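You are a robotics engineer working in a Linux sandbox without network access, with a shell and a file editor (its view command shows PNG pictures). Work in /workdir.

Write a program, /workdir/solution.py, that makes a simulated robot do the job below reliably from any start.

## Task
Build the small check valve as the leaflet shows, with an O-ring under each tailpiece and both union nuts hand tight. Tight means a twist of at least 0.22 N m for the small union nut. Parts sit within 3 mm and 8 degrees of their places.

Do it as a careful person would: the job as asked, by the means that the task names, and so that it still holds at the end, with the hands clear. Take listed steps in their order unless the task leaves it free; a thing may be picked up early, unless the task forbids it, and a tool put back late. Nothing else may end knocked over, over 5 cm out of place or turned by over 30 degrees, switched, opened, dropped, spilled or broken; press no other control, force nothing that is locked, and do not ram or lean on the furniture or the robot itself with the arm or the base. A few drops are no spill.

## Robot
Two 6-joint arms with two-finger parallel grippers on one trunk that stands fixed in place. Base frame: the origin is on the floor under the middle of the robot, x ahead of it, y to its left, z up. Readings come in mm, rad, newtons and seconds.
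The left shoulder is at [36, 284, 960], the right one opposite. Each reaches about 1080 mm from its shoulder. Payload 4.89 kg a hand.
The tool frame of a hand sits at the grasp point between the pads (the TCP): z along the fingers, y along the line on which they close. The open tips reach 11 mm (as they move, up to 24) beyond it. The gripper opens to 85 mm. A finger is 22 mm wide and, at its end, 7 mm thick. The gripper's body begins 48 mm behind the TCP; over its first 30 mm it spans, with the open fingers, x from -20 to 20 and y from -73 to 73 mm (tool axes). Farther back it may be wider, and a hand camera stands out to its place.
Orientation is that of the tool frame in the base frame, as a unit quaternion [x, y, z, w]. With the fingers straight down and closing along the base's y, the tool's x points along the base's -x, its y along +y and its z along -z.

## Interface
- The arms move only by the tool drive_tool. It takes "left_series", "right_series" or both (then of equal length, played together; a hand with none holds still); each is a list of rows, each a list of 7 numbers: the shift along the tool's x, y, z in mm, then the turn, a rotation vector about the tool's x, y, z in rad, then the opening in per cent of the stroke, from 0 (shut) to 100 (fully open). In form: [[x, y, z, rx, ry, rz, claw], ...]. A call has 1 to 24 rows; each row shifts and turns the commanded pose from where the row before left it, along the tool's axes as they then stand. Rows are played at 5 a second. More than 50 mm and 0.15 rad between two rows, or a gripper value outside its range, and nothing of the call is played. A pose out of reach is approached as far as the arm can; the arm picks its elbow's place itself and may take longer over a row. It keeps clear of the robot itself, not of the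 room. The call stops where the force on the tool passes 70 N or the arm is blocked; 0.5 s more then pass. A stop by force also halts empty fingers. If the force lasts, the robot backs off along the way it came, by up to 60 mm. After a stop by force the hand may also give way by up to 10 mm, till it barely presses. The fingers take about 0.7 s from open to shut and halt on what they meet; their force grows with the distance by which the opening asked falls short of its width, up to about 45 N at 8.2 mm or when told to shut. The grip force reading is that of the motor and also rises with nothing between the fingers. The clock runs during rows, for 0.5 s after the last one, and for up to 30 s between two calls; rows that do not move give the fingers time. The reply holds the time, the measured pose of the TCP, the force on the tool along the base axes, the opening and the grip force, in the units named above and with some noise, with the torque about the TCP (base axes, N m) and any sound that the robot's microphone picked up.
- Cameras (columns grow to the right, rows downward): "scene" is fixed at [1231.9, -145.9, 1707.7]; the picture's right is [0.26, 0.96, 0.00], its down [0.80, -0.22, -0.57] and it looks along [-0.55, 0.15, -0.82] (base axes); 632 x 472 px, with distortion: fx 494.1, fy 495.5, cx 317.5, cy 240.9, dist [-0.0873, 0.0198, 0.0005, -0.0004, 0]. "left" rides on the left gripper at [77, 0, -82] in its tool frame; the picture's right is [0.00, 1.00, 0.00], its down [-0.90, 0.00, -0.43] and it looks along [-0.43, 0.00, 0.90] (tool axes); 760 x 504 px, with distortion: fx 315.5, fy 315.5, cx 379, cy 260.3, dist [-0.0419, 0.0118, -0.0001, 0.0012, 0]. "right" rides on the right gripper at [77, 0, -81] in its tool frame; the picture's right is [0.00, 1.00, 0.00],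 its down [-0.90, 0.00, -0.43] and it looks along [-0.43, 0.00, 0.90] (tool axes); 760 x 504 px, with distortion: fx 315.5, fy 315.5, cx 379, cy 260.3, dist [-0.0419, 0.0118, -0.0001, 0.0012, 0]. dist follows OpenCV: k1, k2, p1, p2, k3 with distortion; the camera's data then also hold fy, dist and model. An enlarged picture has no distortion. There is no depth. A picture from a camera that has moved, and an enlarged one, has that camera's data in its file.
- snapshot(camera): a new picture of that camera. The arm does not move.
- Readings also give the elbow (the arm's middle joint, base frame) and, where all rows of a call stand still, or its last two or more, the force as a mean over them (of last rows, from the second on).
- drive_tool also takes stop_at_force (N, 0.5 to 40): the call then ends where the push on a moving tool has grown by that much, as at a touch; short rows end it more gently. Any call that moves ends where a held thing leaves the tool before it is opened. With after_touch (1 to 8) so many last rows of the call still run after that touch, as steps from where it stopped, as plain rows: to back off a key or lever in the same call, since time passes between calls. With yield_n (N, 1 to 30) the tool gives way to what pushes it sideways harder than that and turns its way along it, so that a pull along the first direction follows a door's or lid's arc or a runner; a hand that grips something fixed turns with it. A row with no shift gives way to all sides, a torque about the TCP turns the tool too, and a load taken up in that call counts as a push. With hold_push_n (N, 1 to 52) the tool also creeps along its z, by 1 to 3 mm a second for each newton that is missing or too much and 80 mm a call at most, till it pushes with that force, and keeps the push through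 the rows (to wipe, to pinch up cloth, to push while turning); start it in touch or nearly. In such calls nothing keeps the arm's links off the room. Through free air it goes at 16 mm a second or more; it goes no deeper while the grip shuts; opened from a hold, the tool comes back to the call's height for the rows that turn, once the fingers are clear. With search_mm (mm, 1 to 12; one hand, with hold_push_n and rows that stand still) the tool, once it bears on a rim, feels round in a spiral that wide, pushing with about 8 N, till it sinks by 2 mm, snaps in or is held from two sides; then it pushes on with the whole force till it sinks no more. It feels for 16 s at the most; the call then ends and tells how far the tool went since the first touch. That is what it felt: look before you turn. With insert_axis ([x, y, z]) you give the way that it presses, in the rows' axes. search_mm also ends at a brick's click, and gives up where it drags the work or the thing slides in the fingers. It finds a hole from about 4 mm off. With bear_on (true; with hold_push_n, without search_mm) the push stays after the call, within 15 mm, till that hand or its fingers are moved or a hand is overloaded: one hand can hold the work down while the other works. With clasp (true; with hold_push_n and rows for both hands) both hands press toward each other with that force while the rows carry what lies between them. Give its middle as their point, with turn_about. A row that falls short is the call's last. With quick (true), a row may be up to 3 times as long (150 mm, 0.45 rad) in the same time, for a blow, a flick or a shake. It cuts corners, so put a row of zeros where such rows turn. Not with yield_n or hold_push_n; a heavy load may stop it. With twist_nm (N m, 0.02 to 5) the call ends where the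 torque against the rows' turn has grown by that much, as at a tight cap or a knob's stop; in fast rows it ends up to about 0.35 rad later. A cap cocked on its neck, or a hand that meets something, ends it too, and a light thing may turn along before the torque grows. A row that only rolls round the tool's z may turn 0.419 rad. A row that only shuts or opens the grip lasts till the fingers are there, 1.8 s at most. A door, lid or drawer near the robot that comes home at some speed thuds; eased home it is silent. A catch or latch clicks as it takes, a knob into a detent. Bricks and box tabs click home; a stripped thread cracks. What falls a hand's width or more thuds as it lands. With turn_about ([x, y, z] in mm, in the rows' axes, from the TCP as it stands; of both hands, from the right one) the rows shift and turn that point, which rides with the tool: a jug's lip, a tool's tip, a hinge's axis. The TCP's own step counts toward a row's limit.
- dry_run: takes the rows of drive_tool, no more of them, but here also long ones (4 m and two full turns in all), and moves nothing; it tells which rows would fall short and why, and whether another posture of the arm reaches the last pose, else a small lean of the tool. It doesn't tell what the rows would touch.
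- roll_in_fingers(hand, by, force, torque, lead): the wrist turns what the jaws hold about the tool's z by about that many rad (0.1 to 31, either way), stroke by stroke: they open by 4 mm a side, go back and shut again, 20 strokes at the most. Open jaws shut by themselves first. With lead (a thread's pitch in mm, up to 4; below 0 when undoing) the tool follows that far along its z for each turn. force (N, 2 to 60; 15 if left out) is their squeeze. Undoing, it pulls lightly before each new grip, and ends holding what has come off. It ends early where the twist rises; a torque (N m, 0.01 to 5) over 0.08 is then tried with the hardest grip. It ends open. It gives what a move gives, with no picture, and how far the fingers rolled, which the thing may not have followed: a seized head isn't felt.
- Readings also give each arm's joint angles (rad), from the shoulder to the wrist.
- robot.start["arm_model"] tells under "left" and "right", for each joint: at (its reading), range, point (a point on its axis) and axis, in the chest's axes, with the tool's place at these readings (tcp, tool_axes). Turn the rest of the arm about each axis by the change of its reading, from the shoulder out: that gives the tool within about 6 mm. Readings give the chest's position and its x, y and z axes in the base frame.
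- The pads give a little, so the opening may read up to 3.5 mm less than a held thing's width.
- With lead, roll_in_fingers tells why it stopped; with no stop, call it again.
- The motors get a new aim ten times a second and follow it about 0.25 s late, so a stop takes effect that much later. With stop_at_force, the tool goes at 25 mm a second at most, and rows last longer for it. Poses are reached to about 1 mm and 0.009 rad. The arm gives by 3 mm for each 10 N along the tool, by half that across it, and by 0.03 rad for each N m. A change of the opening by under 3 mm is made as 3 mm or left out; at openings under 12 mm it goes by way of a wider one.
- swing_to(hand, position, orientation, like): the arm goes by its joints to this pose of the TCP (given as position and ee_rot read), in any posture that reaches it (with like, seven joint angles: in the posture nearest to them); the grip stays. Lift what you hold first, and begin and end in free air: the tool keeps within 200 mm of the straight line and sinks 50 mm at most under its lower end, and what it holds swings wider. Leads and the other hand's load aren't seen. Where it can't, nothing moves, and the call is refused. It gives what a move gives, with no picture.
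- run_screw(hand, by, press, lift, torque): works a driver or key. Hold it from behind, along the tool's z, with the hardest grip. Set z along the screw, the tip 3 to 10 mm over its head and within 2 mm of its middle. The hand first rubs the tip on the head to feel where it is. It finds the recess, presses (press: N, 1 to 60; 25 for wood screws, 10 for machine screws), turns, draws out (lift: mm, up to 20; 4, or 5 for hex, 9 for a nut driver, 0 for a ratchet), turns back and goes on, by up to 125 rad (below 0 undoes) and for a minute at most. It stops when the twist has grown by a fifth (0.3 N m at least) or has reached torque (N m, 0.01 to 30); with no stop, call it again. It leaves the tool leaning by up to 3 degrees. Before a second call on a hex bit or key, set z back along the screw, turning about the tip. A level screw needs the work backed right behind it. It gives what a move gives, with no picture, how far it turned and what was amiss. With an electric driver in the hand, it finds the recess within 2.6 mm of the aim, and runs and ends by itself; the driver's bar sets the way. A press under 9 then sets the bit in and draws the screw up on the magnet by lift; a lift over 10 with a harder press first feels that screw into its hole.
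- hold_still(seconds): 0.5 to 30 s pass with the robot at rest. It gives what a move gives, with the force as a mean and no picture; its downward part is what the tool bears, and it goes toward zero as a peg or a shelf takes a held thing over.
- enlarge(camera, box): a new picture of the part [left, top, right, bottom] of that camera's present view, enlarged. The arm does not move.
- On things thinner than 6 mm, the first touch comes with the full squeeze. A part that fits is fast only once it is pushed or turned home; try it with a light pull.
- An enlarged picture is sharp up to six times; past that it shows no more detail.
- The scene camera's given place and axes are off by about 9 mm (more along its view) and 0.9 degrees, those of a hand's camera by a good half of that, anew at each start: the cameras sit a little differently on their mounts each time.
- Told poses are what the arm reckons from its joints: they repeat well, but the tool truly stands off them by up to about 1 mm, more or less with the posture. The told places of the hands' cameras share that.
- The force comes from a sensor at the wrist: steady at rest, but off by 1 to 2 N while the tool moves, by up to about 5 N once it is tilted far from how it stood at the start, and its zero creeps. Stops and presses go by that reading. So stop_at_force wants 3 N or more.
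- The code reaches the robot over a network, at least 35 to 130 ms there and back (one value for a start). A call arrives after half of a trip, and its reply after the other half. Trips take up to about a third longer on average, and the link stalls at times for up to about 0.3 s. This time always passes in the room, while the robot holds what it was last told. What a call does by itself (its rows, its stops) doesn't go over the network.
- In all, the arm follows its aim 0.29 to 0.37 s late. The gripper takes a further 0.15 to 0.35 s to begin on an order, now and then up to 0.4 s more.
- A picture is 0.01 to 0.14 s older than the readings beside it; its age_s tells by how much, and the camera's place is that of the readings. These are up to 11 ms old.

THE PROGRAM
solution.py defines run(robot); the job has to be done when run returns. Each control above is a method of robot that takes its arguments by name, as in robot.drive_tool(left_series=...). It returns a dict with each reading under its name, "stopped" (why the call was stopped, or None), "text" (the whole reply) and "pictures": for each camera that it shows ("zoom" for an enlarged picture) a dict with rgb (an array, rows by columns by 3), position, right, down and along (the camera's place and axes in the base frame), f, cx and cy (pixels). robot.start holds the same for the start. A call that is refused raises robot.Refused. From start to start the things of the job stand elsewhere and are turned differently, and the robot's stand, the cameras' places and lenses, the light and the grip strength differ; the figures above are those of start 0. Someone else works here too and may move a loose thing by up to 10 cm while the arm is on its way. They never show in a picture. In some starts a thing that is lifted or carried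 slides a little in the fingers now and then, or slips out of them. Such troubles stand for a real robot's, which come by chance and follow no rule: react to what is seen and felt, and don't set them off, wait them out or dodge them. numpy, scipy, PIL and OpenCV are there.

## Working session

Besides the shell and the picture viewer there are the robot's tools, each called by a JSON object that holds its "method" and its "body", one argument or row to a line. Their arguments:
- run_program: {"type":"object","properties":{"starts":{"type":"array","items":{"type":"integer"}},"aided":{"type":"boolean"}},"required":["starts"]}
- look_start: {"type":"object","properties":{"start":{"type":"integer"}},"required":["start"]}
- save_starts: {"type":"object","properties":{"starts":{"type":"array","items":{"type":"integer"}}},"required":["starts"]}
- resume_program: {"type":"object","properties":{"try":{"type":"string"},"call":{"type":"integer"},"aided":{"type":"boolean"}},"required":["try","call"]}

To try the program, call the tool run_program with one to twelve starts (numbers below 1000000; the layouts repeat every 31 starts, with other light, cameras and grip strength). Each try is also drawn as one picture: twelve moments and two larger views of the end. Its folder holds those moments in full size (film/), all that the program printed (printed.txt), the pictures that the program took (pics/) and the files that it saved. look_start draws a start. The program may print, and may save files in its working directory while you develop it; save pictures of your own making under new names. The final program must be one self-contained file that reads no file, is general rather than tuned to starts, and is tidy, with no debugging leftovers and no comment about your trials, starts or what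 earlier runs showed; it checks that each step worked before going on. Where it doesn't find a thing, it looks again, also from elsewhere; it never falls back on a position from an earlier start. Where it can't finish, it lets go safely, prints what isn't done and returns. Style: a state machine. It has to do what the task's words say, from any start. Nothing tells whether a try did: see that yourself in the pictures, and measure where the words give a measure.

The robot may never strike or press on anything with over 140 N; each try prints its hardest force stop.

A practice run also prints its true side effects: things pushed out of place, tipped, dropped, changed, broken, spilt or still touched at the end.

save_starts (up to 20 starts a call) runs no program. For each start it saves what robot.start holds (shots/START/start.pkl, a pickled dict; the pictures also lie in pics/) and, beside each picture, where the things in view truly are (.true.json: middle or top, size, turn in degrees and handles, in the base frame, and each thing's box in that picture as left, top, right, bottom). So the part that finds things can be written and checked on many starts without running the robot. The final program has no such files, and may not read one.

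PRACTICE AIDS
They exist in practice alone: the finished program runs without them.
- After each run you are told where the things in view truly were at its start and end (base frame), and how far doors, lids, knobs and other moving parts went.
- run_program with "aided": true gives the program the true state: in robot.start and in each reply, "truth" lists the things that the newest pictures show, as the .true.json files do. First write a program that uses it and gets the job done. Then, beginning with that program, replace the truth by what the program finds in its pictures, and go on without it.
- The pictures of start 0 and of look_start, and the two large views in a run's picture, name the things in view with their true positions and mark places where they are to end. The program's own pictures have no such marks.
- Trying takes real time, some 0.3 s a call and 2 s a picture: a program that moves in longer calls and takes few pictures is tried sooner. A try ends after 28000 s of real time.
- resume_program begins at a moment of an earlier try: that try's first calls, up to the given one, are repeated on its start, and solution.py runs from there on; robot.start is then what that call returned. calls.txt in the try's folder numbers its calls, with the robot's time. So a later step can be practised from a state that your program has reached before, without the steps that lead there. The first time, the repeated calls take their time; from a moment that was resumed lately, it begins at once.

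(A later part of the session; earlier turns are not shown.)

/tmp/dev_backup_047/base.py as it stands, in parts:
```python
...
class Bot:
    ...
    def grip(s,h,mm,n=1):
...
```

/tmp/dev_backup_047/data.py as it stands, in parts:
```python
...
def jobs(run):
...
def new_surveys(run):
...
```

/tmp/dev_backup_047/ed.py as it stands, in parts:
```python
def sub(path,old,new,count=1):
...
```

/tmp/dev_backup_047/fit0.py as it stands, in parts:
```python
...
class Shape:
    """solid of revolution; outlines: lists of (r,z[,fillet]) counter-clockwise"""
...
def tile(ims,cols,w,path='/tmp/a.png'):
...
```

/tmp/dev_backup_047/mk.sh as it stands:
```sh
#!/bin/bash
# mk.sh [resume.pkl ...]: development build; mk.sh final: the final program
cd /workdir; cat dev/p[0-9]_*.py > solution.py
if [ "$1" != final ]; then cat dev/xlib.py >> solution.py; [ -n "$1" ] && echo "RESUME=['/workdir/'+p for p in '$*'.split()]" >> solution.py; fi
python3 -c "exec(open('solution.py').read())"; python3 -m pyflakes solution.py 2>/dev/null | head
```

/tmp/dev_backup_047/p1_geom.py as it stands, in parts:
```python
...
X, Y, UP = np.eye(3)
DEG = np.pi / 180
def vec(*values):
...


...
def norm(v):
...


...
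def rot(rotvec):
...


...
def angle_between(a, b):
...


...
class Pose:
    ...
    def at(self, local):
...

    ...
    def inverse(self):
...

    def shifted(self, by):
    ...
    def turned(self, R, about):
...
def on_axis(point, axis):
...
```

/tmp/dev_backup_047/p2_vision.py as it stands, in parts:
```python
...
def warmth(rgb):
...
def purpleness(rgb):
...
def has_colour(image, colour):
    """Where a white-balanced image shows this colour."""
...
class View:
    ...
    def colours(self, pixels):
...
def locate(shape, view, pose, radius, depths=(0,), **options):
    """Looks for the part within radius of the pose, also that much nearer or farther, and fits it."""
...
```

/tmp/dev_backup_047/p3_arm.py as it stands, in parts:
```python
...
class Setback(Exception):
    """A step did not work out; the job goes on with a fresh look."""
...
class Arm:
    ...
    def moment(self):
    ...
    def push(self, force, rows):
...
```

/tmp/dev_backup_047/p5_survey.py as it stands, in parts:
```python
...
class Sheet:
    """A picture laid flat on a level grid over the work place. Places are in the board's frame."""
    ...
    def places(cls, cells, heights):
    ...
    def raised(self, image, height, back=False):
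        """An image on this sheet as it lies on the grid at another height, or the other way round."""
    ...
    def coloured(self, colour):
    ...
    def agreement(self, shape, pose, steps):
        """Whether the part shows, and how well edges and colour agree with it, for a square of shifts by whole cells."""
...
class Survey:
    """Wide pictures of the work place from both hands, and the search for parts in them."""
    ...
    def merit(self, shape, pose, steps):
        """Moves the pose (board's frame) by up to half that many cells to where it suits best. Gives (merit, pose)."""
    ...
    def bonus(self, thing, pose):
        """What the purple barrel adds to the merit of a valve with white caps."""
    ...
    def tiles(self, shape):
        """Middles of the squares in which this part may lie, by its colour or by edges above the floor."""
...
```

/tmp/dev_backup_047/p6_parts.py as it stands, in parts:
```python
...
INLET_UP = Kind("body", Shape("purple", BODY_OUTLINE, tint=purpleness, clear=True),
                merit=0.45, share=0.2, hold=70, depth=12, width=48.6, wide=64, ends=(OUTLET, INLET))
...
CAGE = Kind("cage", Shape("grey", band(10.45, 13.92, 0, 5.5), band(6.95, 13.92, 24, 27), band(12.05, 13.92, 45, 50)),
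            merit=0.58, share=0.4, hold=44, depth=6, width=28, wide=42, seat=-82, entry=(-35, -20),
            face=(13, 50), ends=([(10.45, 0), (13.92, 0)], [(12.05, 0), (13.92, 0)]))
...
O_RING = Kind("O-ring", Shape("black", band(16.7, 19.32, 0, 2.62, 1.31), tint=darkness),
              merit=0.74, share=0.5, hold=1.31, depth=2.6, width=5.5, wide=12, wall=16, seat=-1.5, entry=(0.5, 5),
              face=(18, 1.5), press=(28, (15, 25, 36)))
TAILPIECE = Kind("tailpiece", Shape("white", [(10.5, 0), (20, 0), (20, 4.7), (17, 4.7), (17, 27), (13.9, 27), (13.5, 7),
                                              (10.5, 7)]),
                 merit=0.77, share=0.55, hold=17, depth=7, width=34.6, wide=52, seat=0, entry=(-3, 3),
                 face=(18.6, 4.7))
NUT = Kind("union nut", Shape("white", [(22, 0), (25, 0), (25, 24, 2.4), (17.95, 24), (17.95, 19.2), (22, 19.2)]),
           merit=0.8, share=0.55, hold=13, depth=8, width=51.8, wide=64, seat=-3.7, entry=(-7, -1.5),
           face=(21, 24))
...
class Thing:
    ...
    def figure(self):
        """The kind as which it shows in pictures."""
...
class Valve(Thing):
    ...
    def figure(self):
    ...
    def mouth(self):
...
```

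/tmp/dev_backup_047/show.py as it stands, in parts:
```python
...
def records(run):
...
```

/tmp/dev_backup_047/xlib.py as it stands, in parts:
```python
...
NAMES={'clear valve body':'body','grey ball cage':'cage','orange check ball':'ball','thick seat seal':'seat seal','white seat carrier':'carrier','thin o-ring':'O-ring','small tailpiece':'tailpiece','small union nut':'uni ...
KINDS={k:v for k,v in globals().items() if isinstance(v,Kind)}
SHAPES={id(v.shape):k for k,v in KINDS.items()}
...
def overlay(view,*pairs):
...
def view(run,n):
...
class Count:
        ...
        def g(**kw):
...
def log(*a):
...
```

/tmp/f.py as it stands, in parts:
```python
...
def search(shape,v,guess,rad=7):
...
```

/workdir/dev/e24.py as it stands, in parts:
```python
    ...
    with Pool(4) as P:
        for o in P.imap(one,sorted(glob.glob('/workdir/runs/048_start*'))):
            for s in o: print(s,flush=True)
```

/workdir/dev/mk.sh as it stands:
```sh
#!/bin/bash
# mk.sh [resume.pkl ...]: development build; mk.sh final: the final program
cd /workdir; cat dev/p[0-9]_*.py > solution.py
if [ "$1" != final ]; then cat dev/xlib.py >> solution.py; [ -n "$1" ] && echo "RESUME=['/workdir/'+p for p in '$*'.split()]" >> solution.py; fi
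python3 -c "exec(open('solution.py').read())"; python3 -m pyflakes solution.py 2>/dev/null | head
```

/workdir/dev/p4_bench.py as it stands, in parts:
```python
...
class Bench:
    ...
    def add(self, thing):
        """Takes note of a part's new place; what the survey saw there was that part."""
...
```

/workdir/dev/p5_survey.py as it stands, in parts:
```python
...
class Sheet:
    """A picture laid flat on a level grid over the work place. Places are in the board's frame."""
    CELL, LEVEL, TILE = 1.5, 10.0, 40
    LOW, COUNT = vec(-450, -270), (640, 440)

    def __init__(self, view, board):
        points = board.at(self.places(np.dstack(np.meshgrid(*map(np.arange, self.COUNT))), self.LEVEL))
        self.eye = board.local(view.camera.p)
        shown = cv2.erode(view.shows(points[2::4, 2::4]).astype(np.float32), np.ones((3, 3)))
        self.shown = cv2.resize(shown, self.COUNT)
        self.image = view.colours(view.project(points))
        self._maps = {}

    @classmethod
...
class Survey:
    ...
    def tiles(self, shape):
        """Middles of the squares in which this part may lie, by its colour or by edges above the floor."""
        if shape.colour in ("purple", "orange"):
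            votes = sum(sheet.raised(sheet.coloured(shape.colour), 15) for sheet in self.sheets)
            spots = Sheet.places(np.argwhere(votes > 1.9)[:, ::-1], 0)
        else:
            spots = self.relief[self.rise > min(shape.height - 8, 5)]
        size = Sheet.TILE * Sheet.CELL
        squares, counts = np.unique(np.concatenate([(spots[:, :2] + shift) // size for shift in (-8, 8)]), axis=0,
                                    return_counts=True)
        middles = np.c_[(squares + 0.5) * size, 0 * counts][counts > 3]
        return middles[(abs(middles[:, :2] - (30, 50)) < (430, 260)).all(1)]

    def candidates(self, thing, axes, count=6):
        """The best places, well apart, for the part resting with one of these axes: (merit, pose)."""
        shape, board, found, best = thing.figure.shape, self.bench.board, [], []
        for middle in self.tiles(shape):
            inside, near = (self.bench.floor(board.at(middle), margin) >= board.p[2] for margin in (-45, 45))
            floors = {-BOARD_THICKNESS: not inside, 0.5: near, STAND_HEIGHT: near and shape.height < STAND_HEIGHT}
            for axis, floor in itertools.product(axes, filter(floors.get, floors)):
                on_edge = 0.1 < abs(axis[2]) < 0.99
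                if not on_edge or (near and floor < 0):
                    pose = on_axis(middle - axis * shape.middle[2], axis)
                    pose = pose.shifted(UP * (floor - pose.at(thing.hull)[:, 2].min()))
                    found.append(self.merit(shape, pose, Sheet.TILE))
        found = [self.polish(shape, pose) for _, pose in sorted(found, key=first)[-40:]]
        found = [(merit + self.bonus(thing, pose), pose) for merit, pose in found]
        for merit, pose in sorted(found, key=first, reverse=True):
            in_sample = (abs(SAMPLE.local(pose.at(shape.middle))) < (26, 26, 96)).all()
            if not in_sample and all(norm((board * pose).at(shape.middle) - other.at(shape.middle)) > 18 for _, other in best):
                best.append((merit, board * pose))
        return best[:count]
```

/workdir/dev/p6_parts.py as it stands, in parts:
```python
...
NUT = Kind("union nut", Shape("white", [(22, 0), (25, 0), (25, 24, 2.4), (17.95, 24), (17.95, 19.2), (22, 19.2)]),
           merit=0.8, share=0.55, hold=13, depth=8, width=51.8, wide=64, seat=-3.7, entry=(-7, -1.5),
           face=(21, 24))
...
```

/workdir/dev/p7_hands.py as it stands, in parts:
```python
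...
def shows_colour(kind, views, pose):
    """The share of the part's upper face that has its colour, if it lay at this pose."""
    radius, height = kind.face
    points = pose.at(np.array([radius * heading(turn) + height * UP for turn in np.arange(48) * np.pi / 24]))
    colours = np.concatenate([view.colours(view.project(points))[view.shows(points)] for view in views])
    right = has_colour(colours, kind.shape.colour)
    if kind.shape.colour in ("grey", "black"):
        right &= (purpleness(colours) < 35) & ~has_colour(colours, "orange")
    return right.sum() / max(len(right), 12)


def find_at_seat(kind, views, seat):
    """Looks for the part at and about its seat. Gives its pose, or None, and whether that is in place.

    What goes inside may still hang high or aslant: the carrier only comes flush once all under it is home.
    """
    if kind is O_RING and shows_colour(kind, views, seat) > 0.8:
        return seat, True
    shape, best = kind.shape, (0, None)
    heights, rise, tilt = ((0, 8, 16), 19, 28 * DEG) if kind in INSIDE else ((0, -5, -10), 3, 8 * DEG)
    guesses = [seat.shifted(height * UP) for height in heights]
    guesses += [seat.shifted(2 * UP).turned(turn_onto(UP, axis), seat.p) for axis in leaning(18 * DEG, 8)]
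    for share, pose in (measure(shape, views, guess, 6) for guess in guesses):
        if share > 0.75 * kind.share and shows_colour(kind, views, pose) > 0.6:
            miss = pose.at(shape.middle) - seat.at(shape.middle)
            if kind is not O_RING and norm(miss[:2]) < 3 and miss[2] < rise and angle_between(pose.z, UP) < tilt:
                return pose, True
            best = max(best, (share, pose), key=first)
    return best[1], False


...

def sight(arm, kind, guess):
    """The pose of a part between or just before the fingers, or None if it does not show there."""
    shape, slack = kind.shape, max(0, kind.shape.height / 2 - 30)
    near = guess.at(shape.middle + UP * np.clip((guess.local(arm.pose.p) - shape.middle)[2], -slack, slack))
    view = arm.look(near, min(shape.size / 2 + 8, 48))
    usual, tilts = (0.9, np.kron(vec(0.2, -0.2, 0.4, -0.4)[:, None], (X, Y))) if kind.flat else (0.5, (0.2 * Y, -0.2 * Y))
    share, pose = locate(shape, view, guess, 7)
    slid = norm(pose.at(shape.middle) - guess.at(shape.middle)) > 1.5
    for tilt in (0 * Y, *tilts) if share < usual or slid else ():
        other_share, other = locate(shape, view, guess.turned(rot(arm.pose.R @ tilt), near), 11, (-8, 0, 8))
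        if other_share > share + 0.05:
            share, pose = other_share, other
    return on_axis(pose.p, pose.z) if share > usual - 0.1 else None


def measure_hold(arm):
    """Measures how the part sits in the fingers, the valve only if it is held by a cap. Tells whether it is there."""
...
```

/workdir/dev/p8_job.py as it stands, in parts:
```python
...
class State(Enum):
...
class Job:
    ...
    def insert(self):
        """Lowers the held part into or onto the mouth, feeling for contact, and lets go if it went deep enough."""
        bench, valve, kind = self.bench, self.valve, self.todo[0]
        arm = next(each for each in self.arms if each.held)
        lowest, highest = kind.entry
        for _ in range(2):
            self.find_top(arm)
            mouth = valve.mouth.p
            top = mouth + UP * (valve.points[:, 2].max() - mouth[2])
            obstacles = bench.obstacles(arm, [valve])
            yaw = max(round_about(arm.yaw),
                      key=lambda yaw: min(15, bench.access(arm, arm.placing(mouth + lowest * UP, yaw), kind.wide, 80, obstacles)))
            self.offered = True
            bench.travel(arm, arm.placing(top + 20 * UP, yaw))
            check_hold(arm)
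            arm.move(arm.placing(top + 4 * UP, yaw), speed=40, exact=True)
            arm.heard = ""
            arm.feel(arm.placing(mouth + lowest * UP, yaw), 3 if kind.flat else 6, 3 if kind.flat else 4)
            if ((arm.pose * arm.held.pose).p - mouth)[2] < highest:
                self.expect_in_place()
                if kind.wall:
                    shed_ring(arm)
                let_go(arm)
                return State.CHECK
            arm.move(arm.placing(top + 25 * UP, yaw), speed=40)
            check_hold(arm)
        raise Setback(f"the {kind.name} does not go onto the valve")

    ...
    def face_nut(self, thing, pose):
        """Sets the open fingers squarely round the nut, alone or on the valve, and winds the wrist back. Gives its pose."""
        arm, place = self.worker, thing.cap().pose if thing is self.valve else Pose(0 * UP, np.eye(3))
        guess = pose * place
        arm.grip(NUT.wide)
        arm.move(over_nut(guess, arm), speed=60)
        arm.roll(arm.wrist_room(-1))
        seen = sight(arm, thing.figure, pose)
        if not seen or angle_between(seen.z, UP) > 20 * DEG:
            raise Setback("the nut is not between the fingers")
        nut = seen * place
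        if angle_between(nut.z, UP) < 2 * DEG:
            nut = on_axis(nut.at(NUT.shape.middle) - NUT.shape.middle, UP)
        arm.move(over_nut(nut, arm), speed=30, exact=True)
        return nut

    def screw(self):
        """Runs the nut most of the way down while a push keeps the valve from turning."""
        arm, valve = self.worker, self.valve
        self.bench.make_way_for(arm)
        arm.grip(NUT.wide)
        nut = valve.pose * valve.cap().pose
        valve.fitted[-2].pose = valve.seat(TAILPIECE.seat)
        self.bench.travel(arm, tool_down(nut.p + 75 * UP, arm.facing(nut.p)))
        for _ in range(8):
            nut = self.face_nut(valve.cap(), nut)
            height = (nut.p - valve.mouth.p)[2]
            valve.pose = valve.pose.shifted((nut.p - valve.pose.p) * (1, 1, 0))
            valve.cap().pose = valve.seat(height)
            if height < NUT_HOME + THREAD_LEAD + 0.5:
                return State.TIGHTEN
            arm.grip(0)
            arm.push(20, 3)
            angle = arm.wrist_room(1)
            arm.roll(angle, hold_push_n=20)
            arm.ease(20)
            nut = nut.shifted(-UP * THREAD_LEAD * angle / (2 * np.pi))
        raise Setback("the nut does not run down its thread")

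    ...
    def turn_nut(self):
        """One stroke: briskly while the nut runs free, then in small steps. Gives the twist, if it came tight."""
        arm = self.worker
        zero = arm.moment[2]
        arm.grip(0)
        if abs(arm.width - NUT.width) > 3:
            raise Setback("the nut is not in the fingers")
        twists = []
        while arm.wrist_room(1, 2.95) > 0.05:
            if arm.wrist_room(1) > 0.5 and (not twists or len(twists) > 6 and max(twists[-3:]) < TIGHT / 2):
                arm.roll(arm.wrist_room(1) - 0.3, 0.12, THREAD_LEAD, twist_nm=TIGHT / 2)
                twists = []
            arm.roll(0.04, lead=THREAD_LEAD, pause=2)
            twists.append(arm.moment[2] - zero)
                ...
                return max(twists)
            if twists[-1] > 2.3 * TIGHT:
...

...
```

```bash
cd /workdir; cat > dev/e28.py <<'E'
exec(open('/workdir/dev/data.py').read())
import collections
out=collections.defaultdict(list)
solid=Shape('white',[(0,0),(25,0),(25,24,2.4),(17.95,24),(17.95,23.6),(0,23.6)])
def both(h): return Shape('white',NUT.shape.outlines[0],[(r,z-h) for r,z in TAILPIECE.shape.outlines[0]])
for run in sorted(glob.glob('/workdir/runs/04[578]_start*')):
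    try: R=records(run)
    except Exception: continue
    J=[(nv,st,j) for j,st,n,nv in jobs(run)]
    seen=set()
    for r in R:
        n=r['views'][0]
        if r['by']!='sight' or r['args'][0] is not NUT.shape or n in seen: continue
        seen.add(n); _,st,j=[x for x in J if x[0]<n][-1]
        if st is not State.SCREW: continue
        v=view(run,n); g=r['args'][1]; g=on_axis(g.p,UP)
        T=min((t for t in r['truth'] if t['name']=='small union nut'),key=lambda t:norm(vec(*t['centre'])-g.p)); c=vec(*T['centre'])-12*UP
        if norm(c-g.p)>10: print('absent',run[-12:],n); 
        h=round((g.p-j.valve.mouth.p)[2],0)
        for name,shape,k in (('nut',NUT.shape,{}),('nut firm',NUT.shape,dict(firmness=(0.03,1e3))),('solid firm',solid,dict(firmness=(0.03,1e3))),('both firm',both(h),dict(firmness=(0.03,1e3)))):
            s,p=locate(shape,v,g,7,**k)
            if norm(c-g.p)>10: print(name,'%.2f'%s); continue
            out[name].append((s,*((p.p-c)@v.tool.R),locate(shape,v,g.shifted(22*v.tool.R[:,1]),7,**k)[0]))
        if norm(c-g.p)<10: out['guess'].append((0,*((g.p-c)@v.tool.R),0))
for k in out:
    A=np.array(out[k]); print(k,len(A)); print(np.percentile(A,[0,10,50,90,100],axis=0).round(2))
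E
timeout 570 python3 dev/e28.py
```

```text
absent /048_start85 95
nut 0.33
nut firm 0.32
solid firm 0.24
both firm 0.32
nut 202
[[ 0.45 -0.95 -2.08 -2.15  0.08]
 [ 0.54 -0.29 -0.84 -1.38  0.15]
 [ 0.6   0.24  0.04 -0.31  0.2 ]
 [ 0.66  0.74  0.8   0.61  0.27]
 [ 0.71  1.42  1.3   1.39  0.39]]
nut firm 202
[[ 0.48 -0.88 -2.2  -2.23  0.09]
 [ 0.55 -0.3  -0.87 -1.36  0.14]
 [ 0.6   0.23  0.02 -0.23  0.19]
 [ 0.66  0.73  0.81  0.67  0.26]
 [ 0.71  1.22  1.35  1.31  0.38]]
solid firm 202
[[ 0.53 -0.84 -2.32 -2.23  0.09]
 [ 0.62 -0.3  -0.88 -1.45  0.13]
 [ 0.68  0.24  0.04 -0.33  0.2 ]
 [ 0.74  0.72  0.82  0.58  0.28]
 [ 0.8   1.18  1.35  1.26  0.38]]
both firm 202
[[ 0.56 -1.42 -2.06 -3.96  0.1 ]
 [ 0.66 -0.41 -0.95 -2.02  0.14]
 [ 0.73  0.25 -0.1  -0.56  0.21]
 [ 0.82  0.8   0.81  0.97  0.29]
 [ 0.88  1.68  1.38  2.42  0.38]]
guess 202
[[ 0.   -1.7  -2.3  -2.16  0.  ]
 [ 0.   -0.9  -0.58 -1.32  0.  ]
 [ 0.   -0.26  0.29 -0.22  0.  ]
 [ 0.    0.36  1.06  0.61  0.  ]
 [ 0.    1.2   2.08  1.67  0.  ]]
```

```bash
cd /workdir; cat > dev/e29.py <<'E'
exec(open('/workdir/dev/data.py').read())
for run in sorted(glob.glob('/workdir/runs/04[0-8]_start*')):
    try: R=records(run)
    except Exception: continue
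    G={}
    for r in R:
        if r['by']=='sight': G.setdefault(r['views'][0],[]).append(r)
    for n,rs in G.items():
        if len(rs)<2: continue
        shape=rs[0]['args'][0]; name=SHAPES[id(shape)]; kind=KINDS.get(name,INLET_UP)
        best=rs[0]
        for r in rs[1:]:
            if r['out'][0]>best['out'][0]+0.05: best=r
        if best is rs[0] or best['out'][0]<(0.8 if kind.flat else 0.4): continue
        def err(r):
            return min((norm(vec(*t['centre'])-r['out'][1].at(kind.shape.middle)) for t in r['truth'] if NAMES.get(t['name'])==kind.name),default=-1)
        print(run[-12:],n,name,'first %.2f err %.1f | taken %.2f err %.1f  tilt %.0f'%(rs[0]['out'][0],err(rs[0]),best['out'][0],err(best),angle_between(best['out'][1].z,rs[0]['args'][1].z)/DEG))
E
timeout 570 python3 dev/e29.py
```

```text
/043_start68 121 O_RING first 0.42 err 13.7 | taken 1.00 err 1.3  tilt 0
/048_start79 71 O_RING first 0.62 err 2.8 | taken 1.00 err 0.4  tilt 11
/048_start82 92 O_RING first 0.65 err 1.4 | taken 0.97 err 1.3  tilt 8
/048_start82 102 TAILPIECE first 0.58 err 3.9 | taken 0.71 err 1.3  tilt 1
/048_start85 94 NUT first 0.45 err 1.8 | taken 0.50 err 0.5  tilt 10
```

```bash
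cd /workdir; cat dev/ed.py; rm -rf /tmp/dev_backup_048; cp -r dev /tmp/dev_backup_048; cat > /tmp/ed1.py <<'E'
exec(open('/workdir/dev/ed.py').read())
sub('p7_','''    right = has_colour(colours, kind.shape.colour)
    if kind.shape.colour in''','''    right = abs(warmth(colours)) < 0.2 * colours[:, 1] if kind is CAGE else has_colour(colours, kind.shape.colour)
    if kind.shape.colour in''')
sub('p7_','''        right &= (purpleness(colours) < 35) & ~has_colour(colours, "orange")''','''        right &= (purpleness(colours) < (22 if kind is CAGE else 35)) & ~has_colour(colours, "orange")''')
sub('p7_','''    if kind is O_RING and shows_colour(kind, views, seat) > 0.8:''','''    if kind.flat and shows_colour(kind, views, seat) > (0.8 if kind is O_RING else 0.95):''')
sub('p7_','''def sight(arm, kind, guess):
    """The pose of a part between or just before the fingers, or None if it does not show there."""''','''def sight(arm, kind, guess, standing=False):
    """The pose of a part between or just before the fingers, or None if it does not show there.

    Unless it is standing, it may have slid or swung round in a hand.
    """''')
sub('p7_','''    share, pose = locate(shape, view, guess, 7)
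    slid = norm(pose.at(shape.middle) - guess.at(shape.middle)) > 1.5
    for tilt in (0 * Y, *tilts) if share < usual or slid else ():
        other_share, other = locate(shape, view, guess.turned(rot(arm.pose.R @ tilt), near), 11, (-8, 0, 8))
        if other_share > share + 0.05:
            share, pose = other_share, other
''','''    share, pose = locate(shape, view, guess, 7, firmness=(0.03, 1e3 if standing else 0.03))
    if not standing and (share < usual or norm(pose.at(shape.middle) - guess.at(shape.middle)) > 1.5):
        others = (locate(shape, view, guess.turned(rot(arm.pose.R @ tilt), near), 11, (-8, 0, 8)) for tilt in (0 * Y, *tilts))
        other_share, other = max(others, key=first)
        if other_share > share + 0.09:
            share, pose = other_share, other
''')
sub('p8_','''        seen = sight(arm, thing.figure, pose)
        if not seen or angle''','''        seen = sight(arm, thing.figure, pose, standing=not self.holder.held)
        if not seen or angle''')
sub('p8_','''            arm.grip(0)
            arm.push(20, 3)
''','''            self.grip_nut()
            arm.push(20, 3)
''')
sub('p8_','''        zero = arm.moment[2]
        arm.grip(0)
        if abs(arm.width - NUT.width) > 3:
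            raise Setback("the nut is not in the fingers")
        twists = []
''','''        zero, twists = arm.moment[2], []
        self.grip_nut()
''')
sub('p8_','''    def screw(self):''','''    def grip_nut(self):
        self.worker.grip(0)
        if abs(self.worker.width - NUT.width) > 3:
            raise Setback("the nut is not in the fingers")

    def screw(self):''')
sub('p8_','''            if ((arm.pose * arm.held.pose).p - mouth)[2] < highest:
''','''            if kind is NUT:
                measure_hold(arm)       # once it has caught the thread, to draw it back would lift the valve
            if ((arm.pose * arm.held.pose).p - mouth)[2] < highest:
''')
sub('p6_','entry=(-7, -1.5)','entry=(-7, 3)')
sub('p5_','''        if shape.colour in ("purple", "orange"):
            votes = sum(sheet.raised(sheet.coloured(shape.colour), 15) for sheet in self.sheets)
            spots = Sheet.places(np.argwhere(votes > 1.9)[:, ::-1], 0)
''','''        colour = shape.colour.split()[-1]
        if colour in ("purple", "orange"):
            votes = [sum(sheet.raised(sheet.coloured(colour), height) for sheet in self.sheets)
                     for height in (15, shape.height / 2)]
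            spots = Sheet.places(np.argwhere(np.max(votes, 0) > 1.9)[:, ::-1], 0)
''')
E
python3 /tmp/ed1.py; dev/mk.sh; cat dev/lib.py | head -5; sed -i "s/048_start\*/048_start[78][0589]/" dev/e24.py; time OMP_NUM_THREADS=1 timeout 570 python3 dev/e24.py 2>&1 | cut -c1-170
```

```text
def sub(path,old,new,count=1):
    path='/workdir/dev/'+path if not path.startswith('/') else path
    import glob; path=glob.glob(path+'*')[0] if not path.endswith('.py') else path
    s=open(path).read(); assert old in s,(path,old); open(path,'w').write(s.replace(old,new,count))
import glob as _g
for _f in sorted(_g.glob('/workdir/dev/p[0-9]_*.py'))+['/workdir/dev/xlib.py']: exec(compile(open(_f).read(),_f,'exec'))
048_start78 v64 caps 0 true [570.  25. 822.] t0:  | 1.00 (bonus 0.00) d1 t0 | 0.36 (bonus 0.00) d39 t90 | 0.33 (bonus 0.00) d273 t90
048_start78 v130 caps 2 true [700.  40. 851.] t180:  | 1.12 (bonus 0.35) d2 t0 | 0.48 (bonus 0.04) d202 t0 | 0.46 (bonus 0.02) d302 t90
048_start79 v127 caps 2 true [666. -42. 851.] t180:  | 1.07 (bonus 0.31) d1 t0 | 0.46 (bonus 0.07) d223 t0 | 0.41 (bonus 0.02) d162 t90
048_start79 v138 caps 2 true [666. -42. 851.] t180:  | 1.15 (bonus 0.45) d1 t0 | 0.45 (bonus 0.06) d144 t90 | 0.45 (bonus 0.09) d138 t90
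048_start79 v149 caps 2 true [666. -42. 851.] t180:  | 1.13 (bonus 0.39) d1 t0 | 0.45 (bonus 0.05) d142 t90 | 0.45 (bonus 0.03) d138 t90
048_start79 v155 caps 2 true [666. -42. 851.] t180:  | 1.09 (bonus 0.34) d2 t0 | 0.42 (bonus 0.02) d162 t90 | 0.42 (bonus 0.04) d199 t0
048_start80 v145 caps 3 true [701. -61. 851.] t180:  | 0.99 (bonus 0.25) d1 t0 | 0.47 (bonus 0.02) d291 t90 | 0.42 (bonus 0.02) d288 t90
048_start80 v157 caps 3 true [701. -61. 851.] t180:  | 0.39 (bonus 0.14) d300 t0 | 0.36 (bonus 0.07) d327 t90 | 0.36 (bonus 0.05) d352 t90
048_start80 v163 caps 3 true [701. -61. 851.] t180:  | 1.01 (bonus 0.25) d2 t0 | 0.34 (bonus 0.07) d227 t0 | 0.33 (bonus 0.02) d274 t90
048_start80 v169 caps 3 true [701. -61. 851.] t180:  | 0.98 (bonus 0.25) d2 t0 | 0.48 (bonus 0.02) d291 t90 | 0.41 (bonus 0.02) d288 t90
048_start85 v96 caps 2 true [577. -88. 806.] t72:  | 0.40 (bonus 0.00) d240 t90 | 0.40 (bonus 0.10) d238 t90 | 0.40 (bonus 0.04) d179 t0
048_start85 v102 caps 2 true [577. -88. 806.] t72:  | 0.60 (bonus 0.26) d11 t90 | 0.42 (bonus 0.10) d198 t0 | 0.42 (bonus 0.09) d234 t0
048_start85 v110 caps 2 true [ 618. -105.  822.] t0:  | 0.42 (bonus 0.09) d229 t0 | 0.41 (bonus 0.03) d310 t90 | 0.39 (bonus 0.10) d251 t90
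048_start85 v116 caps 2 true [ 618. -105.  822.] t0:  | 0.41 (bonus 0.00) d252 t90 | 0.40 (bonus 0.03) d189 t0 | 0.36 (bonus 0.02) d188 t90
048_start88 v38 caps 0 true [731.  -2. 823.] t0:  | 0.90 (bonus 0.00) d1 t0 | 0.30 (bonus 0.00) d334 t90 | 0.29 (bonus 0.00) d24 t0
048_start88 v164 caps 4 true [721.  31. 797.] t90:  | 0.74 (bonus 0.17) d3 t90 | 0.41 (bonus 0.06) d179 t0 | 0.38 (bonus 0.04) d163 t0
048_start89 v64 caps 0 true [667.  79. 823.] t0:  | 1.03 (bonus 0.00) d2 t0 | 0.36 (bonus 0.00) d42 t90 | 0.29 (bonus 0.00) d243 t90
real	0m31.009s
user	0m57.738s
sys	0m1.227s
```

```bash
cd /workdir; cat > /tmp/e.py <<'E'
exec(open('/workdir/dev/data.py').read())
run='/workdir/runs/048_start80'
for job,vs in new_surveys(run):
    if vs[0].n!=157: continue
    b=job.bench; sv=Survey(b,[vs[:3],vs[3:]]); v=job.valve; loc=b.board.inverse()*v.pose; sh=v.figure.shape
    print(loc.p, sv.merit(sh,loc,12)[0], sv.bonus(v,loc)); T=sv.tiles(sh); print(len(T),T[np.argsort(norm(T-loc.p*(1,1,0)))[:3]])
    print([s.agreement(sh,loc,2)[0][1,1] for s in sv.sheets])
    tile([overlay(x,(sh,v.pose)) for x in vs],3,520)
E
python3 /tmp/e.py
```

```text
[ 0.89 -1.24 28.7 ] 0.77078253 0.2108406
13 [[ 30. -30.   0.]
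 [-30. -30.   0.]
 [ 30.  30.   0.]]
[np.float32(0.203125), np.float32(1.0), np.float32(0.625), np.float32(1.0), np.float32(1.0), np.float32(0.25)]
```

View /tmp/a.png

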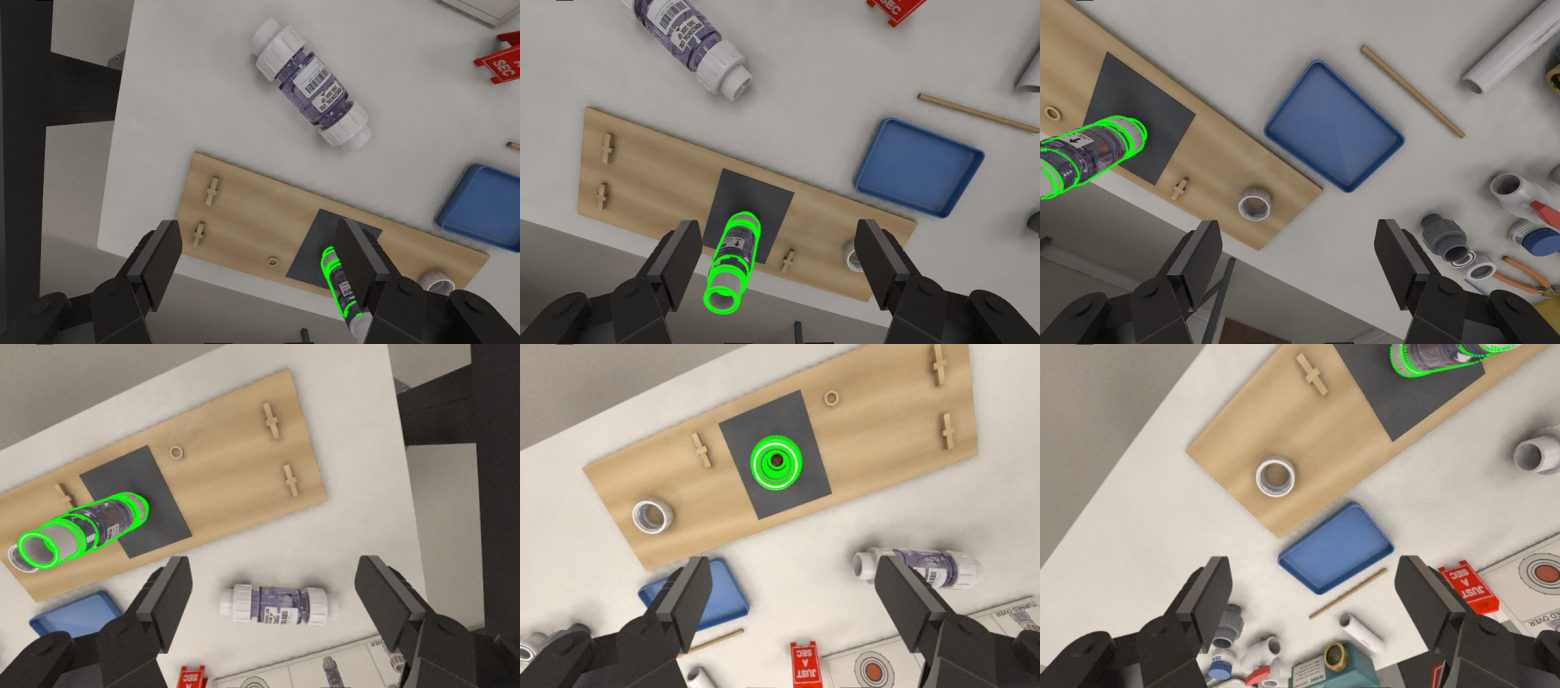

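```bash
cd /workdir; cat > /tmp/ed1.py <<'E'
exec(open('/workdir/dev/ed.py').read())
sub('p5_','''                    found.append(self.merit(shape, pose, Sheet.TILE))
''','''                    if abs(axis[2]) * shape.height < 80:
                        found.append(self.merit(shape, pose, Sheet.TILE))
                    else:
                        found += [self.merit(shape, pose.shifted(shift), Sheet.TILE // 2) for shift in Sheet.QUARTERS]
''')
sub('p5_','''    LOW, COUNT = vec(-450, -270), (640, 440)
''','''    LOW, COUNT = vec(-450, -270), (640, 440)
    QUARTERS = CELL * TILE / 4 * vec((-1, -1, 0), (-1, 1, 0), (1, -1, 0), (1, 1, 0))   # a tall part needs finer tiles
''')
E
python3 /tmp/ed1.py; dev/mk.sh; sed -i "s/048_start\[78\]\[0589\]/048_start[78][01579]/" dev/e24.py; time OMP_NUM_THREADS=1 timeout 570 python3 dev/e24.py 2>&1 | cut -c1-150
```

```text
048_start79 v127 caps 2 true [666. -42. 851.] t180:  | 1.07 (bonus 0.31) d1 t0 | 0.46 (bonus 0.07) d223 t0 | 0.42 (bonus 0.03) d199 t0
048_start79 v138 caps 2 true [666. -42. 851.] t180:  | 1.15 (bonus 0.45) d1 t0 | 0.45 (bonus 0.06) d144 t90 | 0.45 (bonus 0.09) d138 t90
048_start79 v149 caps 2 true [666. -42. 851.] t180:  | 1.13 (bonus 0.39) d1 t0 | 0.45 (bonus 0.05) d142 t90 | 0.45 (bonus 0.03) d138 t90
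048_start79 v155 caps 2 true [666. -42. 851.] t180:  | 1.09 (bonus 0.34) d2 t0 | 0.45 (bonus 0.06) d225 t0 | 0.42 (bonus 0.04) d199 t0
048_start80 v145 caps 3 true [701. -61. 851.] t180:  | 0.99 (bonus 0.25) d1 t0 | 0.47 (bonus 0.02) d291 t90 | 0.42 (bonus 0.02) d288 t90
048_start80 v157 caps 3 true [701. -61. 851.] t180:  | 0.98 (bonus 0.22) d4 t0 | 0.43 (bonus 0.15) d293 t0 | 0.36 (bonus 0.07) d327 t90
048_start80 v163 caps 3 true [701. -61. 851.] t180:  | 1.01 (bonus 0.25) d2 t0 | 0.43 (bonus 0.16) d239 t0 | 0.33 (bonus 0.04) d218 t0
048_start80 v169 caps 3 true [701. -61. 851.] t180:  | 0.98 (bonus 0.26) d1 t0 | 0.48 (bonus 0.02) d291 t90 | 0.41 (bonus 0.02) d288 t90
048_start81 v77 caps 0 true [668. -43. 823.] t0:  | 0.70 (bonus 0.00) d2 t0 | 0.31 (bonus 0.00) d261 t90 | 0.23 (bonus 0.00) d240 t90
048_start81 v125 caps 2 true [692. -65. 851.] t180:  | 1.15 (bonus 0.37) d2 t0 | 0.45 (bonus 0.05) d225 t0 | 0.43 (bonus 0.05) d201 t0
048_start85 v96 caps 2 true [577. -88. 806.] t72:  | 0.40 (bonus 0.00) d240 t90 | 0.40 (bonus 0.05) d183 t0 | 0.40 (bonus 0.10) d238 t90
048_start85 v102 caps 2 true [577. -88. 806.] t72:  | 0.60 (bonus 0.26) d11 t90 | 0.46 (bonus 0.11) d244 t0 | 0.42 (bonus 0.14) d217 t0
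048_start85 v110 caps 2 true [ 618. -105.  822.] t0:  | 0.43 (bonus 0.09) d230 t0 | 0.41 (bonus 0.03) d310 t90 | 0.39 (bonus 0.10) d251 t90
048_start85 v116 caps 2 true [ 618. -105.  822.] t0:  | 0.41 (bonus 0.00) d252 t90 | 0.39 (bonus 0.03) d191 t0 | 0.35 (bonus 0.04) d282 t90
048_start87 v113 caps 1 true [ 678. -113.  824.] t7:  | 0.80 (bonus 0.17) d3 t0 | 0.37 (bonus 0.03) d231 t0 | 0.37 (bonus 0.06) d81 t0
048_start87 v127 caps 1 true [810. -13. 823.] t0:  | 0.81 (bonus 0.22) d2 t0 | 0.41 (bonus 0.05) d309 t90 | 0.38 (bonus 0.10) d251 t90
048_start87 v136 caps 1 true [810. -14. 823.] t0:  | 0.79 (bonus 0.20) d1 t0 | 0.40 (bonus 0.13) d248 t90 | 0.35 (bonus 0.07) d274 t0
048_start87 v145 caps 1 true [808. -21. 823.] t0:  | 0.83 (bonus 0.23) d1 t0 | 0.39 (bonus 0.03) d183 t0 | 0.35 (bonus 0.04) d272 t90
048_start89 v64 caps 0 true [667.  79. 823.] t0:  | 1.04 (bonus 0.00) d2 t0 | 0.37 (bonus 0.00) d21 t0 | 0.36 (bonus 0.00) d42 t90
real	0m35.053s
user	1m3.533s
sys	0m2.100s
```

```bash
cd /workdir; grep -h -B1 -A4 'pick FIG' runs/04[0-8]_start*/log.txt | sed 's/  */ /g' | grep 'grasp\|PRINT\|sight\|pick FIG' | cut -c1-130 | head -30; ls runs/048_start87/film | head -20; python3 - <<'E'
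exec(open('/workdir/dev/data.py').read())
for j,st,n,nv in jobs('/workdir/runs/048_start87'):
    if n in (547,584,623): print(n,st,j.holder.width,j.holder.readings['right_grasp_force'],j.holder.force)
E
```

```text
560 949s grasp left cost -2 lean 0 tilt 0 0.2s
563 953s pick FIG 123 0.59 d(tool) [ 0.4 0.1 -1.1] [ 0. -0.] w 64.0 true-est [ 0.6 -0.1 -0.9] t180
563 953s PRINT stand: no body is at [ 670. -131. 849.]
596 1026s grasp right cost -2 lean 0 tilt 0 0.3s
599 1032s pick FIG 132 0.62 d(tool) [ 0.5 0.1 -0.7] [0.6 0.2] w 64.4 true-est [ 0.3 0.1 -0.9] t180
599 1032s PRINT stand: no body is at [ 670. -131. 849.]
630 1095s grasp right cost -2 lean 0 tilt 0 0.3s
633 1100s pick FIG 141 0.66 d(tool) [ 0.3 0.1 -0.9] [0.3 0.1] w 64.4 true-est [ 0.2 -0. -1. ] t180
633 1100s PRINT stand: no body is at [ 670. -131. 849.]
628 1104s grasp left cost -2 lean 0 tilt 0 0.3s
631 1109s pick FIG 144 0.56 d(tool) [ 0.3 0.4 -1. ] [-0.2 -0.1] w 64.0 true-est [ 0.3 -0.8 -0.9] t180
539 972s grasp right cost 5 lean 0 tilt 1 0.3s
542 977s pick FIG 135 0.44 d(tool) [ 0.8 0.6 -0.8] [-0.3 -0.5] w 64.4 true-est [ 1.1 1.2 -2.2] t0
547 987s PRINT stand: the fingers have not caught the body
578 1072s grasp right cost 5 lean 0 tilt 1 0.4s
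581 1076s pick FIG 144 0.44 d(tool) [ 1.2 0.5 -0.7] [-1. -0.7] w 64.0 true-est [ 1.1 -0.3 -2.1] t0
584 1084s PRINT stand: the fingers have not caught the body
617 1166s grasp right cost 5 lean 0 tilt 1 0.4s
620 1173s pick FIG 153 0.45 d(tool) [ 0.4 0.3 -0.6] [-0.2 -0.5] w 64.4 true-est [ 0.2 1.3 -2.1] t0
623 1181s PRINT stand: the fingers have not caught the body
623 1181s PRINT not done: union nut, O-ring, tailpiece, union nut
804 1451s grasp left cost 52 lean 52 tilt 38 0.2s
808 1461s pick FIG 172 0.46 d(tool) [ 1.1 -0.2 -0.9] [45.1 -0.3] w 64.4 true-est [ 0.7 1.5 -0.7] t90
00_0s.png
01_36s.png
02_73s.png
03_139s.png
04_196s.png
05_284s.png
06_397s.png
07_554s.png
08_725s.png
09_895s.png
10_1071s.png
11_1189s.png
547 State.RECOVER 57.6 50.4 [-0.9 -0.3  2.3]
584 State.RECOVER 57.2 51.2 [-1.6 -0.7  3.4]
623 State.FINISH 56.8 50.9 [-0.5 -0.5  3.2]
```

```bash
cd /workdir; cut -c1-240 dev/x_ring.py | head -50; echo ------; cut -c1-240 dev/x_ring2.py | head -50
```

```text
def run(robot):
    hook(); ROBOT[0]=r=Count(robot); rng=np.random.default_rng(int(abs(robot.start['left_position'][0]*977+robot.start['right_position'][1]*131)))
    job=Job(r); merit,board=find_board([a.look() for a in job.arms]); bench=Bench(board,job.arms); arm=job.arms[int(board.p[1]<0)]
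    bench.make_way_for(arm); h=calibrate(bench,arm); bench.board=bench.board.shifted(h)
    bench.clutter=bench.clutter[:1]
    stands=bench.board.at(RING_STANDS+STAND_HEIGHT*UP)
    def T(p): return [(np.round(vec(*t['centre'])-p).tolist(),t['tilt']) for t in r.truth if t['name']=='thin o-ring' and norm(vec(*t['centre'])-p)<45]
    def grasp(mid,az,th,d):
        y=heading(az); R0=np.column_stack([np.cross(y,-UP),y,-UP]); sgn=1
        if R0[:,0]@heading(arm.facing(mid)+np.pi/2*arm.outward)>0: R0=R0@rot(UP*np.pi); sgn=-1
        if th==0:
            R=R0@rot(X*10*DEG*-sgn); 
            if R[:,2]@y>0: R=R0@rot(X*10*DEG*sgn)
            return Pose(mid+16*y+R[:,2]*(d-fingertip(12)),R)
        R=R0@rot(Y*th*DEG); t=np.tan(th*DEG)
        half=(d/t+d*t)/2; rad=18-(16.7-np.sqrt(16.7**2-half**2))/2
        corner=mid+rad*y-d*UP-R0[:,0]*(d/t-d*t)/2
        return Pose(corner-R@vec(-11,0,fingertip(8)),R)
    variants=[(45,3),(30,3),(20,3),(30,2.2),(45,2.2),(20,2.2),(12,2.6)]
    for i,stand in enumerate(stands):
        ring=Thing(O_RING,on_axis(stand,UP)); arm.grip(12); inspect(bench,arm,ring); ring.pose=on_axis(ring.pose.p,UP); home=ring.middle.copy()
        for th,d in [variants[k] for k in rng.permutation(len(variants))]+[(0,2.6)]*3*i:
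            try:
                for _ in range(30):
                    az=rng.uniform(-45,45)*DEG+np.pi*rng.integers(2); tool=grasp(ring.middle,az,th,d)
                    if bench.access(arm,tool,12,25,dots(bench.clutter))>2 and tool.z@heading(arm.facing(home))>-0.35: break
                assert th==0 or tool.R[2,0]>0
                bench.travel(arm,tool.shifted(25*UP)); arm.rest(1)
                share,seen=locate(O_RING.shape,arm.look(ring.middle,40),ring.pose,8,firmness=(1,10))
                if share<.6 or angle_between(seen.z,UP)>.15: print('lost',share,T(home)); break
                tool=grasp(ring.middle,az,th,d)
                arm.move(tool.shifted(8*UP),speed=40,exact=True); arm.move(tool,speed=20,exact=True); dz=(arm.pose.p-tool.p)[2]
                h0=arm.pose.inverse()*ring.pose
                arm.grip(0); w=arm.width
                arm.follow([arm.pose.shifted(25*UP)],40); arm.rest(10)
                seen=sight(arm,O_RING.shape,arm.pose*h0); tr=T(home+25*UP)
                if not seen or arm.width<1.5: print((th,d),'MISSED',w,arm.width,T(home)); arm.grip(12); inspect(bench,arm,ring); continue
                h=arm.pose.inverse()*seen; mid=h.at(O_RING.shape.middle); w2=arm.width
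                s='%s dz %.1f w %.1f %.1f d %s tilt %.0f (true %s)'%((th,d),dz,w,w2,(seen.at(O_RING.shape.middle)-(arm.pose*h0).at(O_RING.shape.middle)).round(1),angle_between(seen.z,UP)/DEG,tr[0][1] if tr else '')
                goal=Pose(home+3*UP-tool.R@mid,tool.R); arm.move(goal,speed=30,exact=True); exp=arm.pose.at(mid)-3*UP
                arm.grip(12); arm.move(arm.pose.shifted(25*UP),speed=60); arm.rest(1)
                v=arm.look(home+8*UP,42); sh,p=locate(O_RING.shape,v,on_axis(exp-O_RING.shape.middle,UP),7,firmness=(1,10))
                tr=T(home)
                if tr and tr[0][0][2]>10:
                    arm.move(goal.shifted(3.3*unit((tool.p-home)@tool.R[:,1]*tool.R[:,1])),speed=30,exact=True); t0=r.t
                    for k in range(12):
                        arm.rest(20); arm.look(home,30); tr=T(home)
                        if tr[0][0][2]<1.2: break
                    print(s,'STUCK for %.0f s'%(r.t-t0),tr); arm.move(arm.pose.shifted(25*UP),speed=60)
------

LEAFLET[:]=[O_RING]
_I=Job.__init__
def _init(s,r):
    _I(s,r); s.valve=Valve(OUTLET_UP); s.cycle=0; s.rng=np.random.default_rng(int(r.start['left_position'][0]*10)); s.off=0*UP; s.PATIENCE=4; s.STEP_LIMIT=60
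Job.__init__=_init
_FT=Job.find_top
def _ft(s,arm,*a):
    o=_FT(s,arm,*a)
    if not a:
        s.off=heading(s.rng.uniform(0,7))*(4.5 if s.cycle<7 else 0); s.valve.pose=s.valve.pose.shifted(s.off); s.want=s.valve.mouth.p
    return o
Job.find_top=_ft
_In=Job.insert
def _ins(s):
    w=next(a for a in s.arms if a.held).width
    try: o=_In(s)
    finally: s.valve.pose=s.valve.pose.shifted(-s.off)
    T=min((t for t in ROBOT[0].truth if t['name']=='thin o-ring'),key=lambda t:norm(vec(*t['centre'])-s.want),default=None)
    log('RES place',s.cycle,'shut',O_RING.shut,'w',w,T and (vec(*T['centre'])-s.want).round(1),T and T['tilt']); return o
Job.insert=_ins
_Fe=Job.fetch
def _fe(s):
    s.cycle+=1; s.nudges=3
    if s.cycle>7: return State.FINISH
    object.__setattr__(O_RING,'shut',float(s.rng.choice([0,3.5])))
    th=next((t for t in s.bench.things if t.kind is O_RING),None); z=th and th.middle[2]
    try: o=_Fe(s)
    except Setback as e: log('RES pick FAIL',s.cycle,'shut',O_RING.shut,'z',z and round(z),e); raise
    log('RES pick ok',s.cycle,'shut',O_RING.shut,'z',round(z)); return o
Job.fetch=_fe
```

```bash
cd /workdir; cat > dev/e30.py <<'E'
import glob,re,sys
for run in sorted(sum((glob.glob('/workdir/runs/%s_start*'%a) for a in sys.argv[1:]),[])):
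    try: L=[re.sub(' +',' ',l).strip().replace('[ ','[') for l in open(run+'/log.txt')]
    except: continue
    out=[]
    for i,l in enumerate(L):
        if re.match(r'\d+ \d+s pick O_RING',l):
            z=next((re.search(r'\] \d\.\d+ \[([^\]]*)\]',m).group(1).split() for m in L[i::-1] if 'measure O_RING' in m),None)
            g=re.search(r'lean (\d+) tilt (\d+)',L[i-1]); 
            res=next((m for m in L[i:] if '== ' in m or 'PRINT' in m),'')
            z=float(z[2]); where='flat' if z<776 else 'stand' if z<790 else 'valve'
            out.append('%s/%s:%s'%(where,g and g.group(1),'ok' if '== ' in res else 'FAIL'))
    if any(not o.startswith('stand') or 'FAIL' in o for o in out): print(run[-12:],*out)
E
python3 dev/e30.py '04[0-8]' | cut -c1-200
```

```text
/040_start65 stand/10:ok stand/10:ok valve/10:FAIL valve/10:FAIL valve/10:FAIL valve/10:FAIL valve/10:FAIL
/040_start69 stand/20:ok stand/10:ok valve/0:ok
/040_start71 stand/10:ok valve/0:ok stand/10:ok flat/0:ok
/040_start72 stand/10:ok valve/0:ok stand/10:ok valve/10:FAIL valve/10:FAIL valve/20:FAIL valve/20:FAIL valve/20:FAIL
/040_start73 stand/10:ok stand/10:ok valve/10:ok flat/0:FAIL flat/0:ok
/042_start65 flat/0:ok
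/045_start97 stand/10:ok stand/0:ok flat/10:ok
046_start128 stand/10:ok valve/0:ok valve/0:ok valve/10:ok valve/20:ok valve/10:ok valve/0:ok
046_start131 stand/10:ok valve/10:ok valve/0:ok valve/0:ok valve/0:ok
046_start134 stand/10:ok valve/0:ok stand/10:ok valve/0:ok valve/0:ok valve/0:ok flat/0:ok
046_start135 stand/10:ok valve/0:ok valve/10:ok valve/0:ok stand/10:ok valve/0:ok valve/0:FAIL
046_start136 stand/10:ok valve/0:ok valve/20:ok valve/10:ok valve/0:ok valve/0:FAIL valve/0:ok
046_start138 stand/10:ok valve/0:ok stand/10:ok valve/0:ok flat/0:ok flat/0:ok valve/0:ok
046_start158 stand/10:ok stand/10:ok valve/0:FAIL valve/20:ok valve/0:ok
046_start159 stand/10:ok valve/0:ok stand/10:ok valve/0:ok valve/0:FAIL valve/0:ok
046_start162 stand/10:ok valve/0:ok valve/0:ok stand/10:ok valve/10:ok valve/0:ok valve/0:ok
046_start165 stand/10:ok valve/0:ok valve/0:ok valve/0:ok valve/20:ok valve/0:ok valve/0:ok
046_start166 stand/10:ok valve/0:ok flat/0:ok stand/10:ok valve/10:ok valve/0:ok valve/20:ok
/047_start51 stand/20:ok stand/20:ok flat/0:ok
/047_start54 stand/10:ok stand/10:ok flat/0:ok flat/0:ok
/047_start58 stand/10:ok stand/10:ok flat/0:FAIL flat/10:FAIL flat/10:FAIL
/048_start78 stand/10:ok stand/10:ok flat/0:ok
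/048_start79 stand/10:ok stand/10:ok valve/0:ok flat/0:FAIL flat/0:FAIL flat/0:FAIL
/048_start80 stand/10:ok valve/10:ok stand/10:ok valve/0:ok
/048_start81 stand/10:ok stand/10:ok valve/0:FAIL flat/0:ok
/048_start82 stand/10:ok valve/10:ok stand/10:ok
/048_start83 stand/10:ok valve/0:ok stand/10:ok
/048_start84 stand/10:ok stand/10:ok valve/0:ok
/048_start88 stand/10:ok stand/10:ok valve/0:ok
/048_start89 stand/10:ok stand/10:ok valve/0:ok
```

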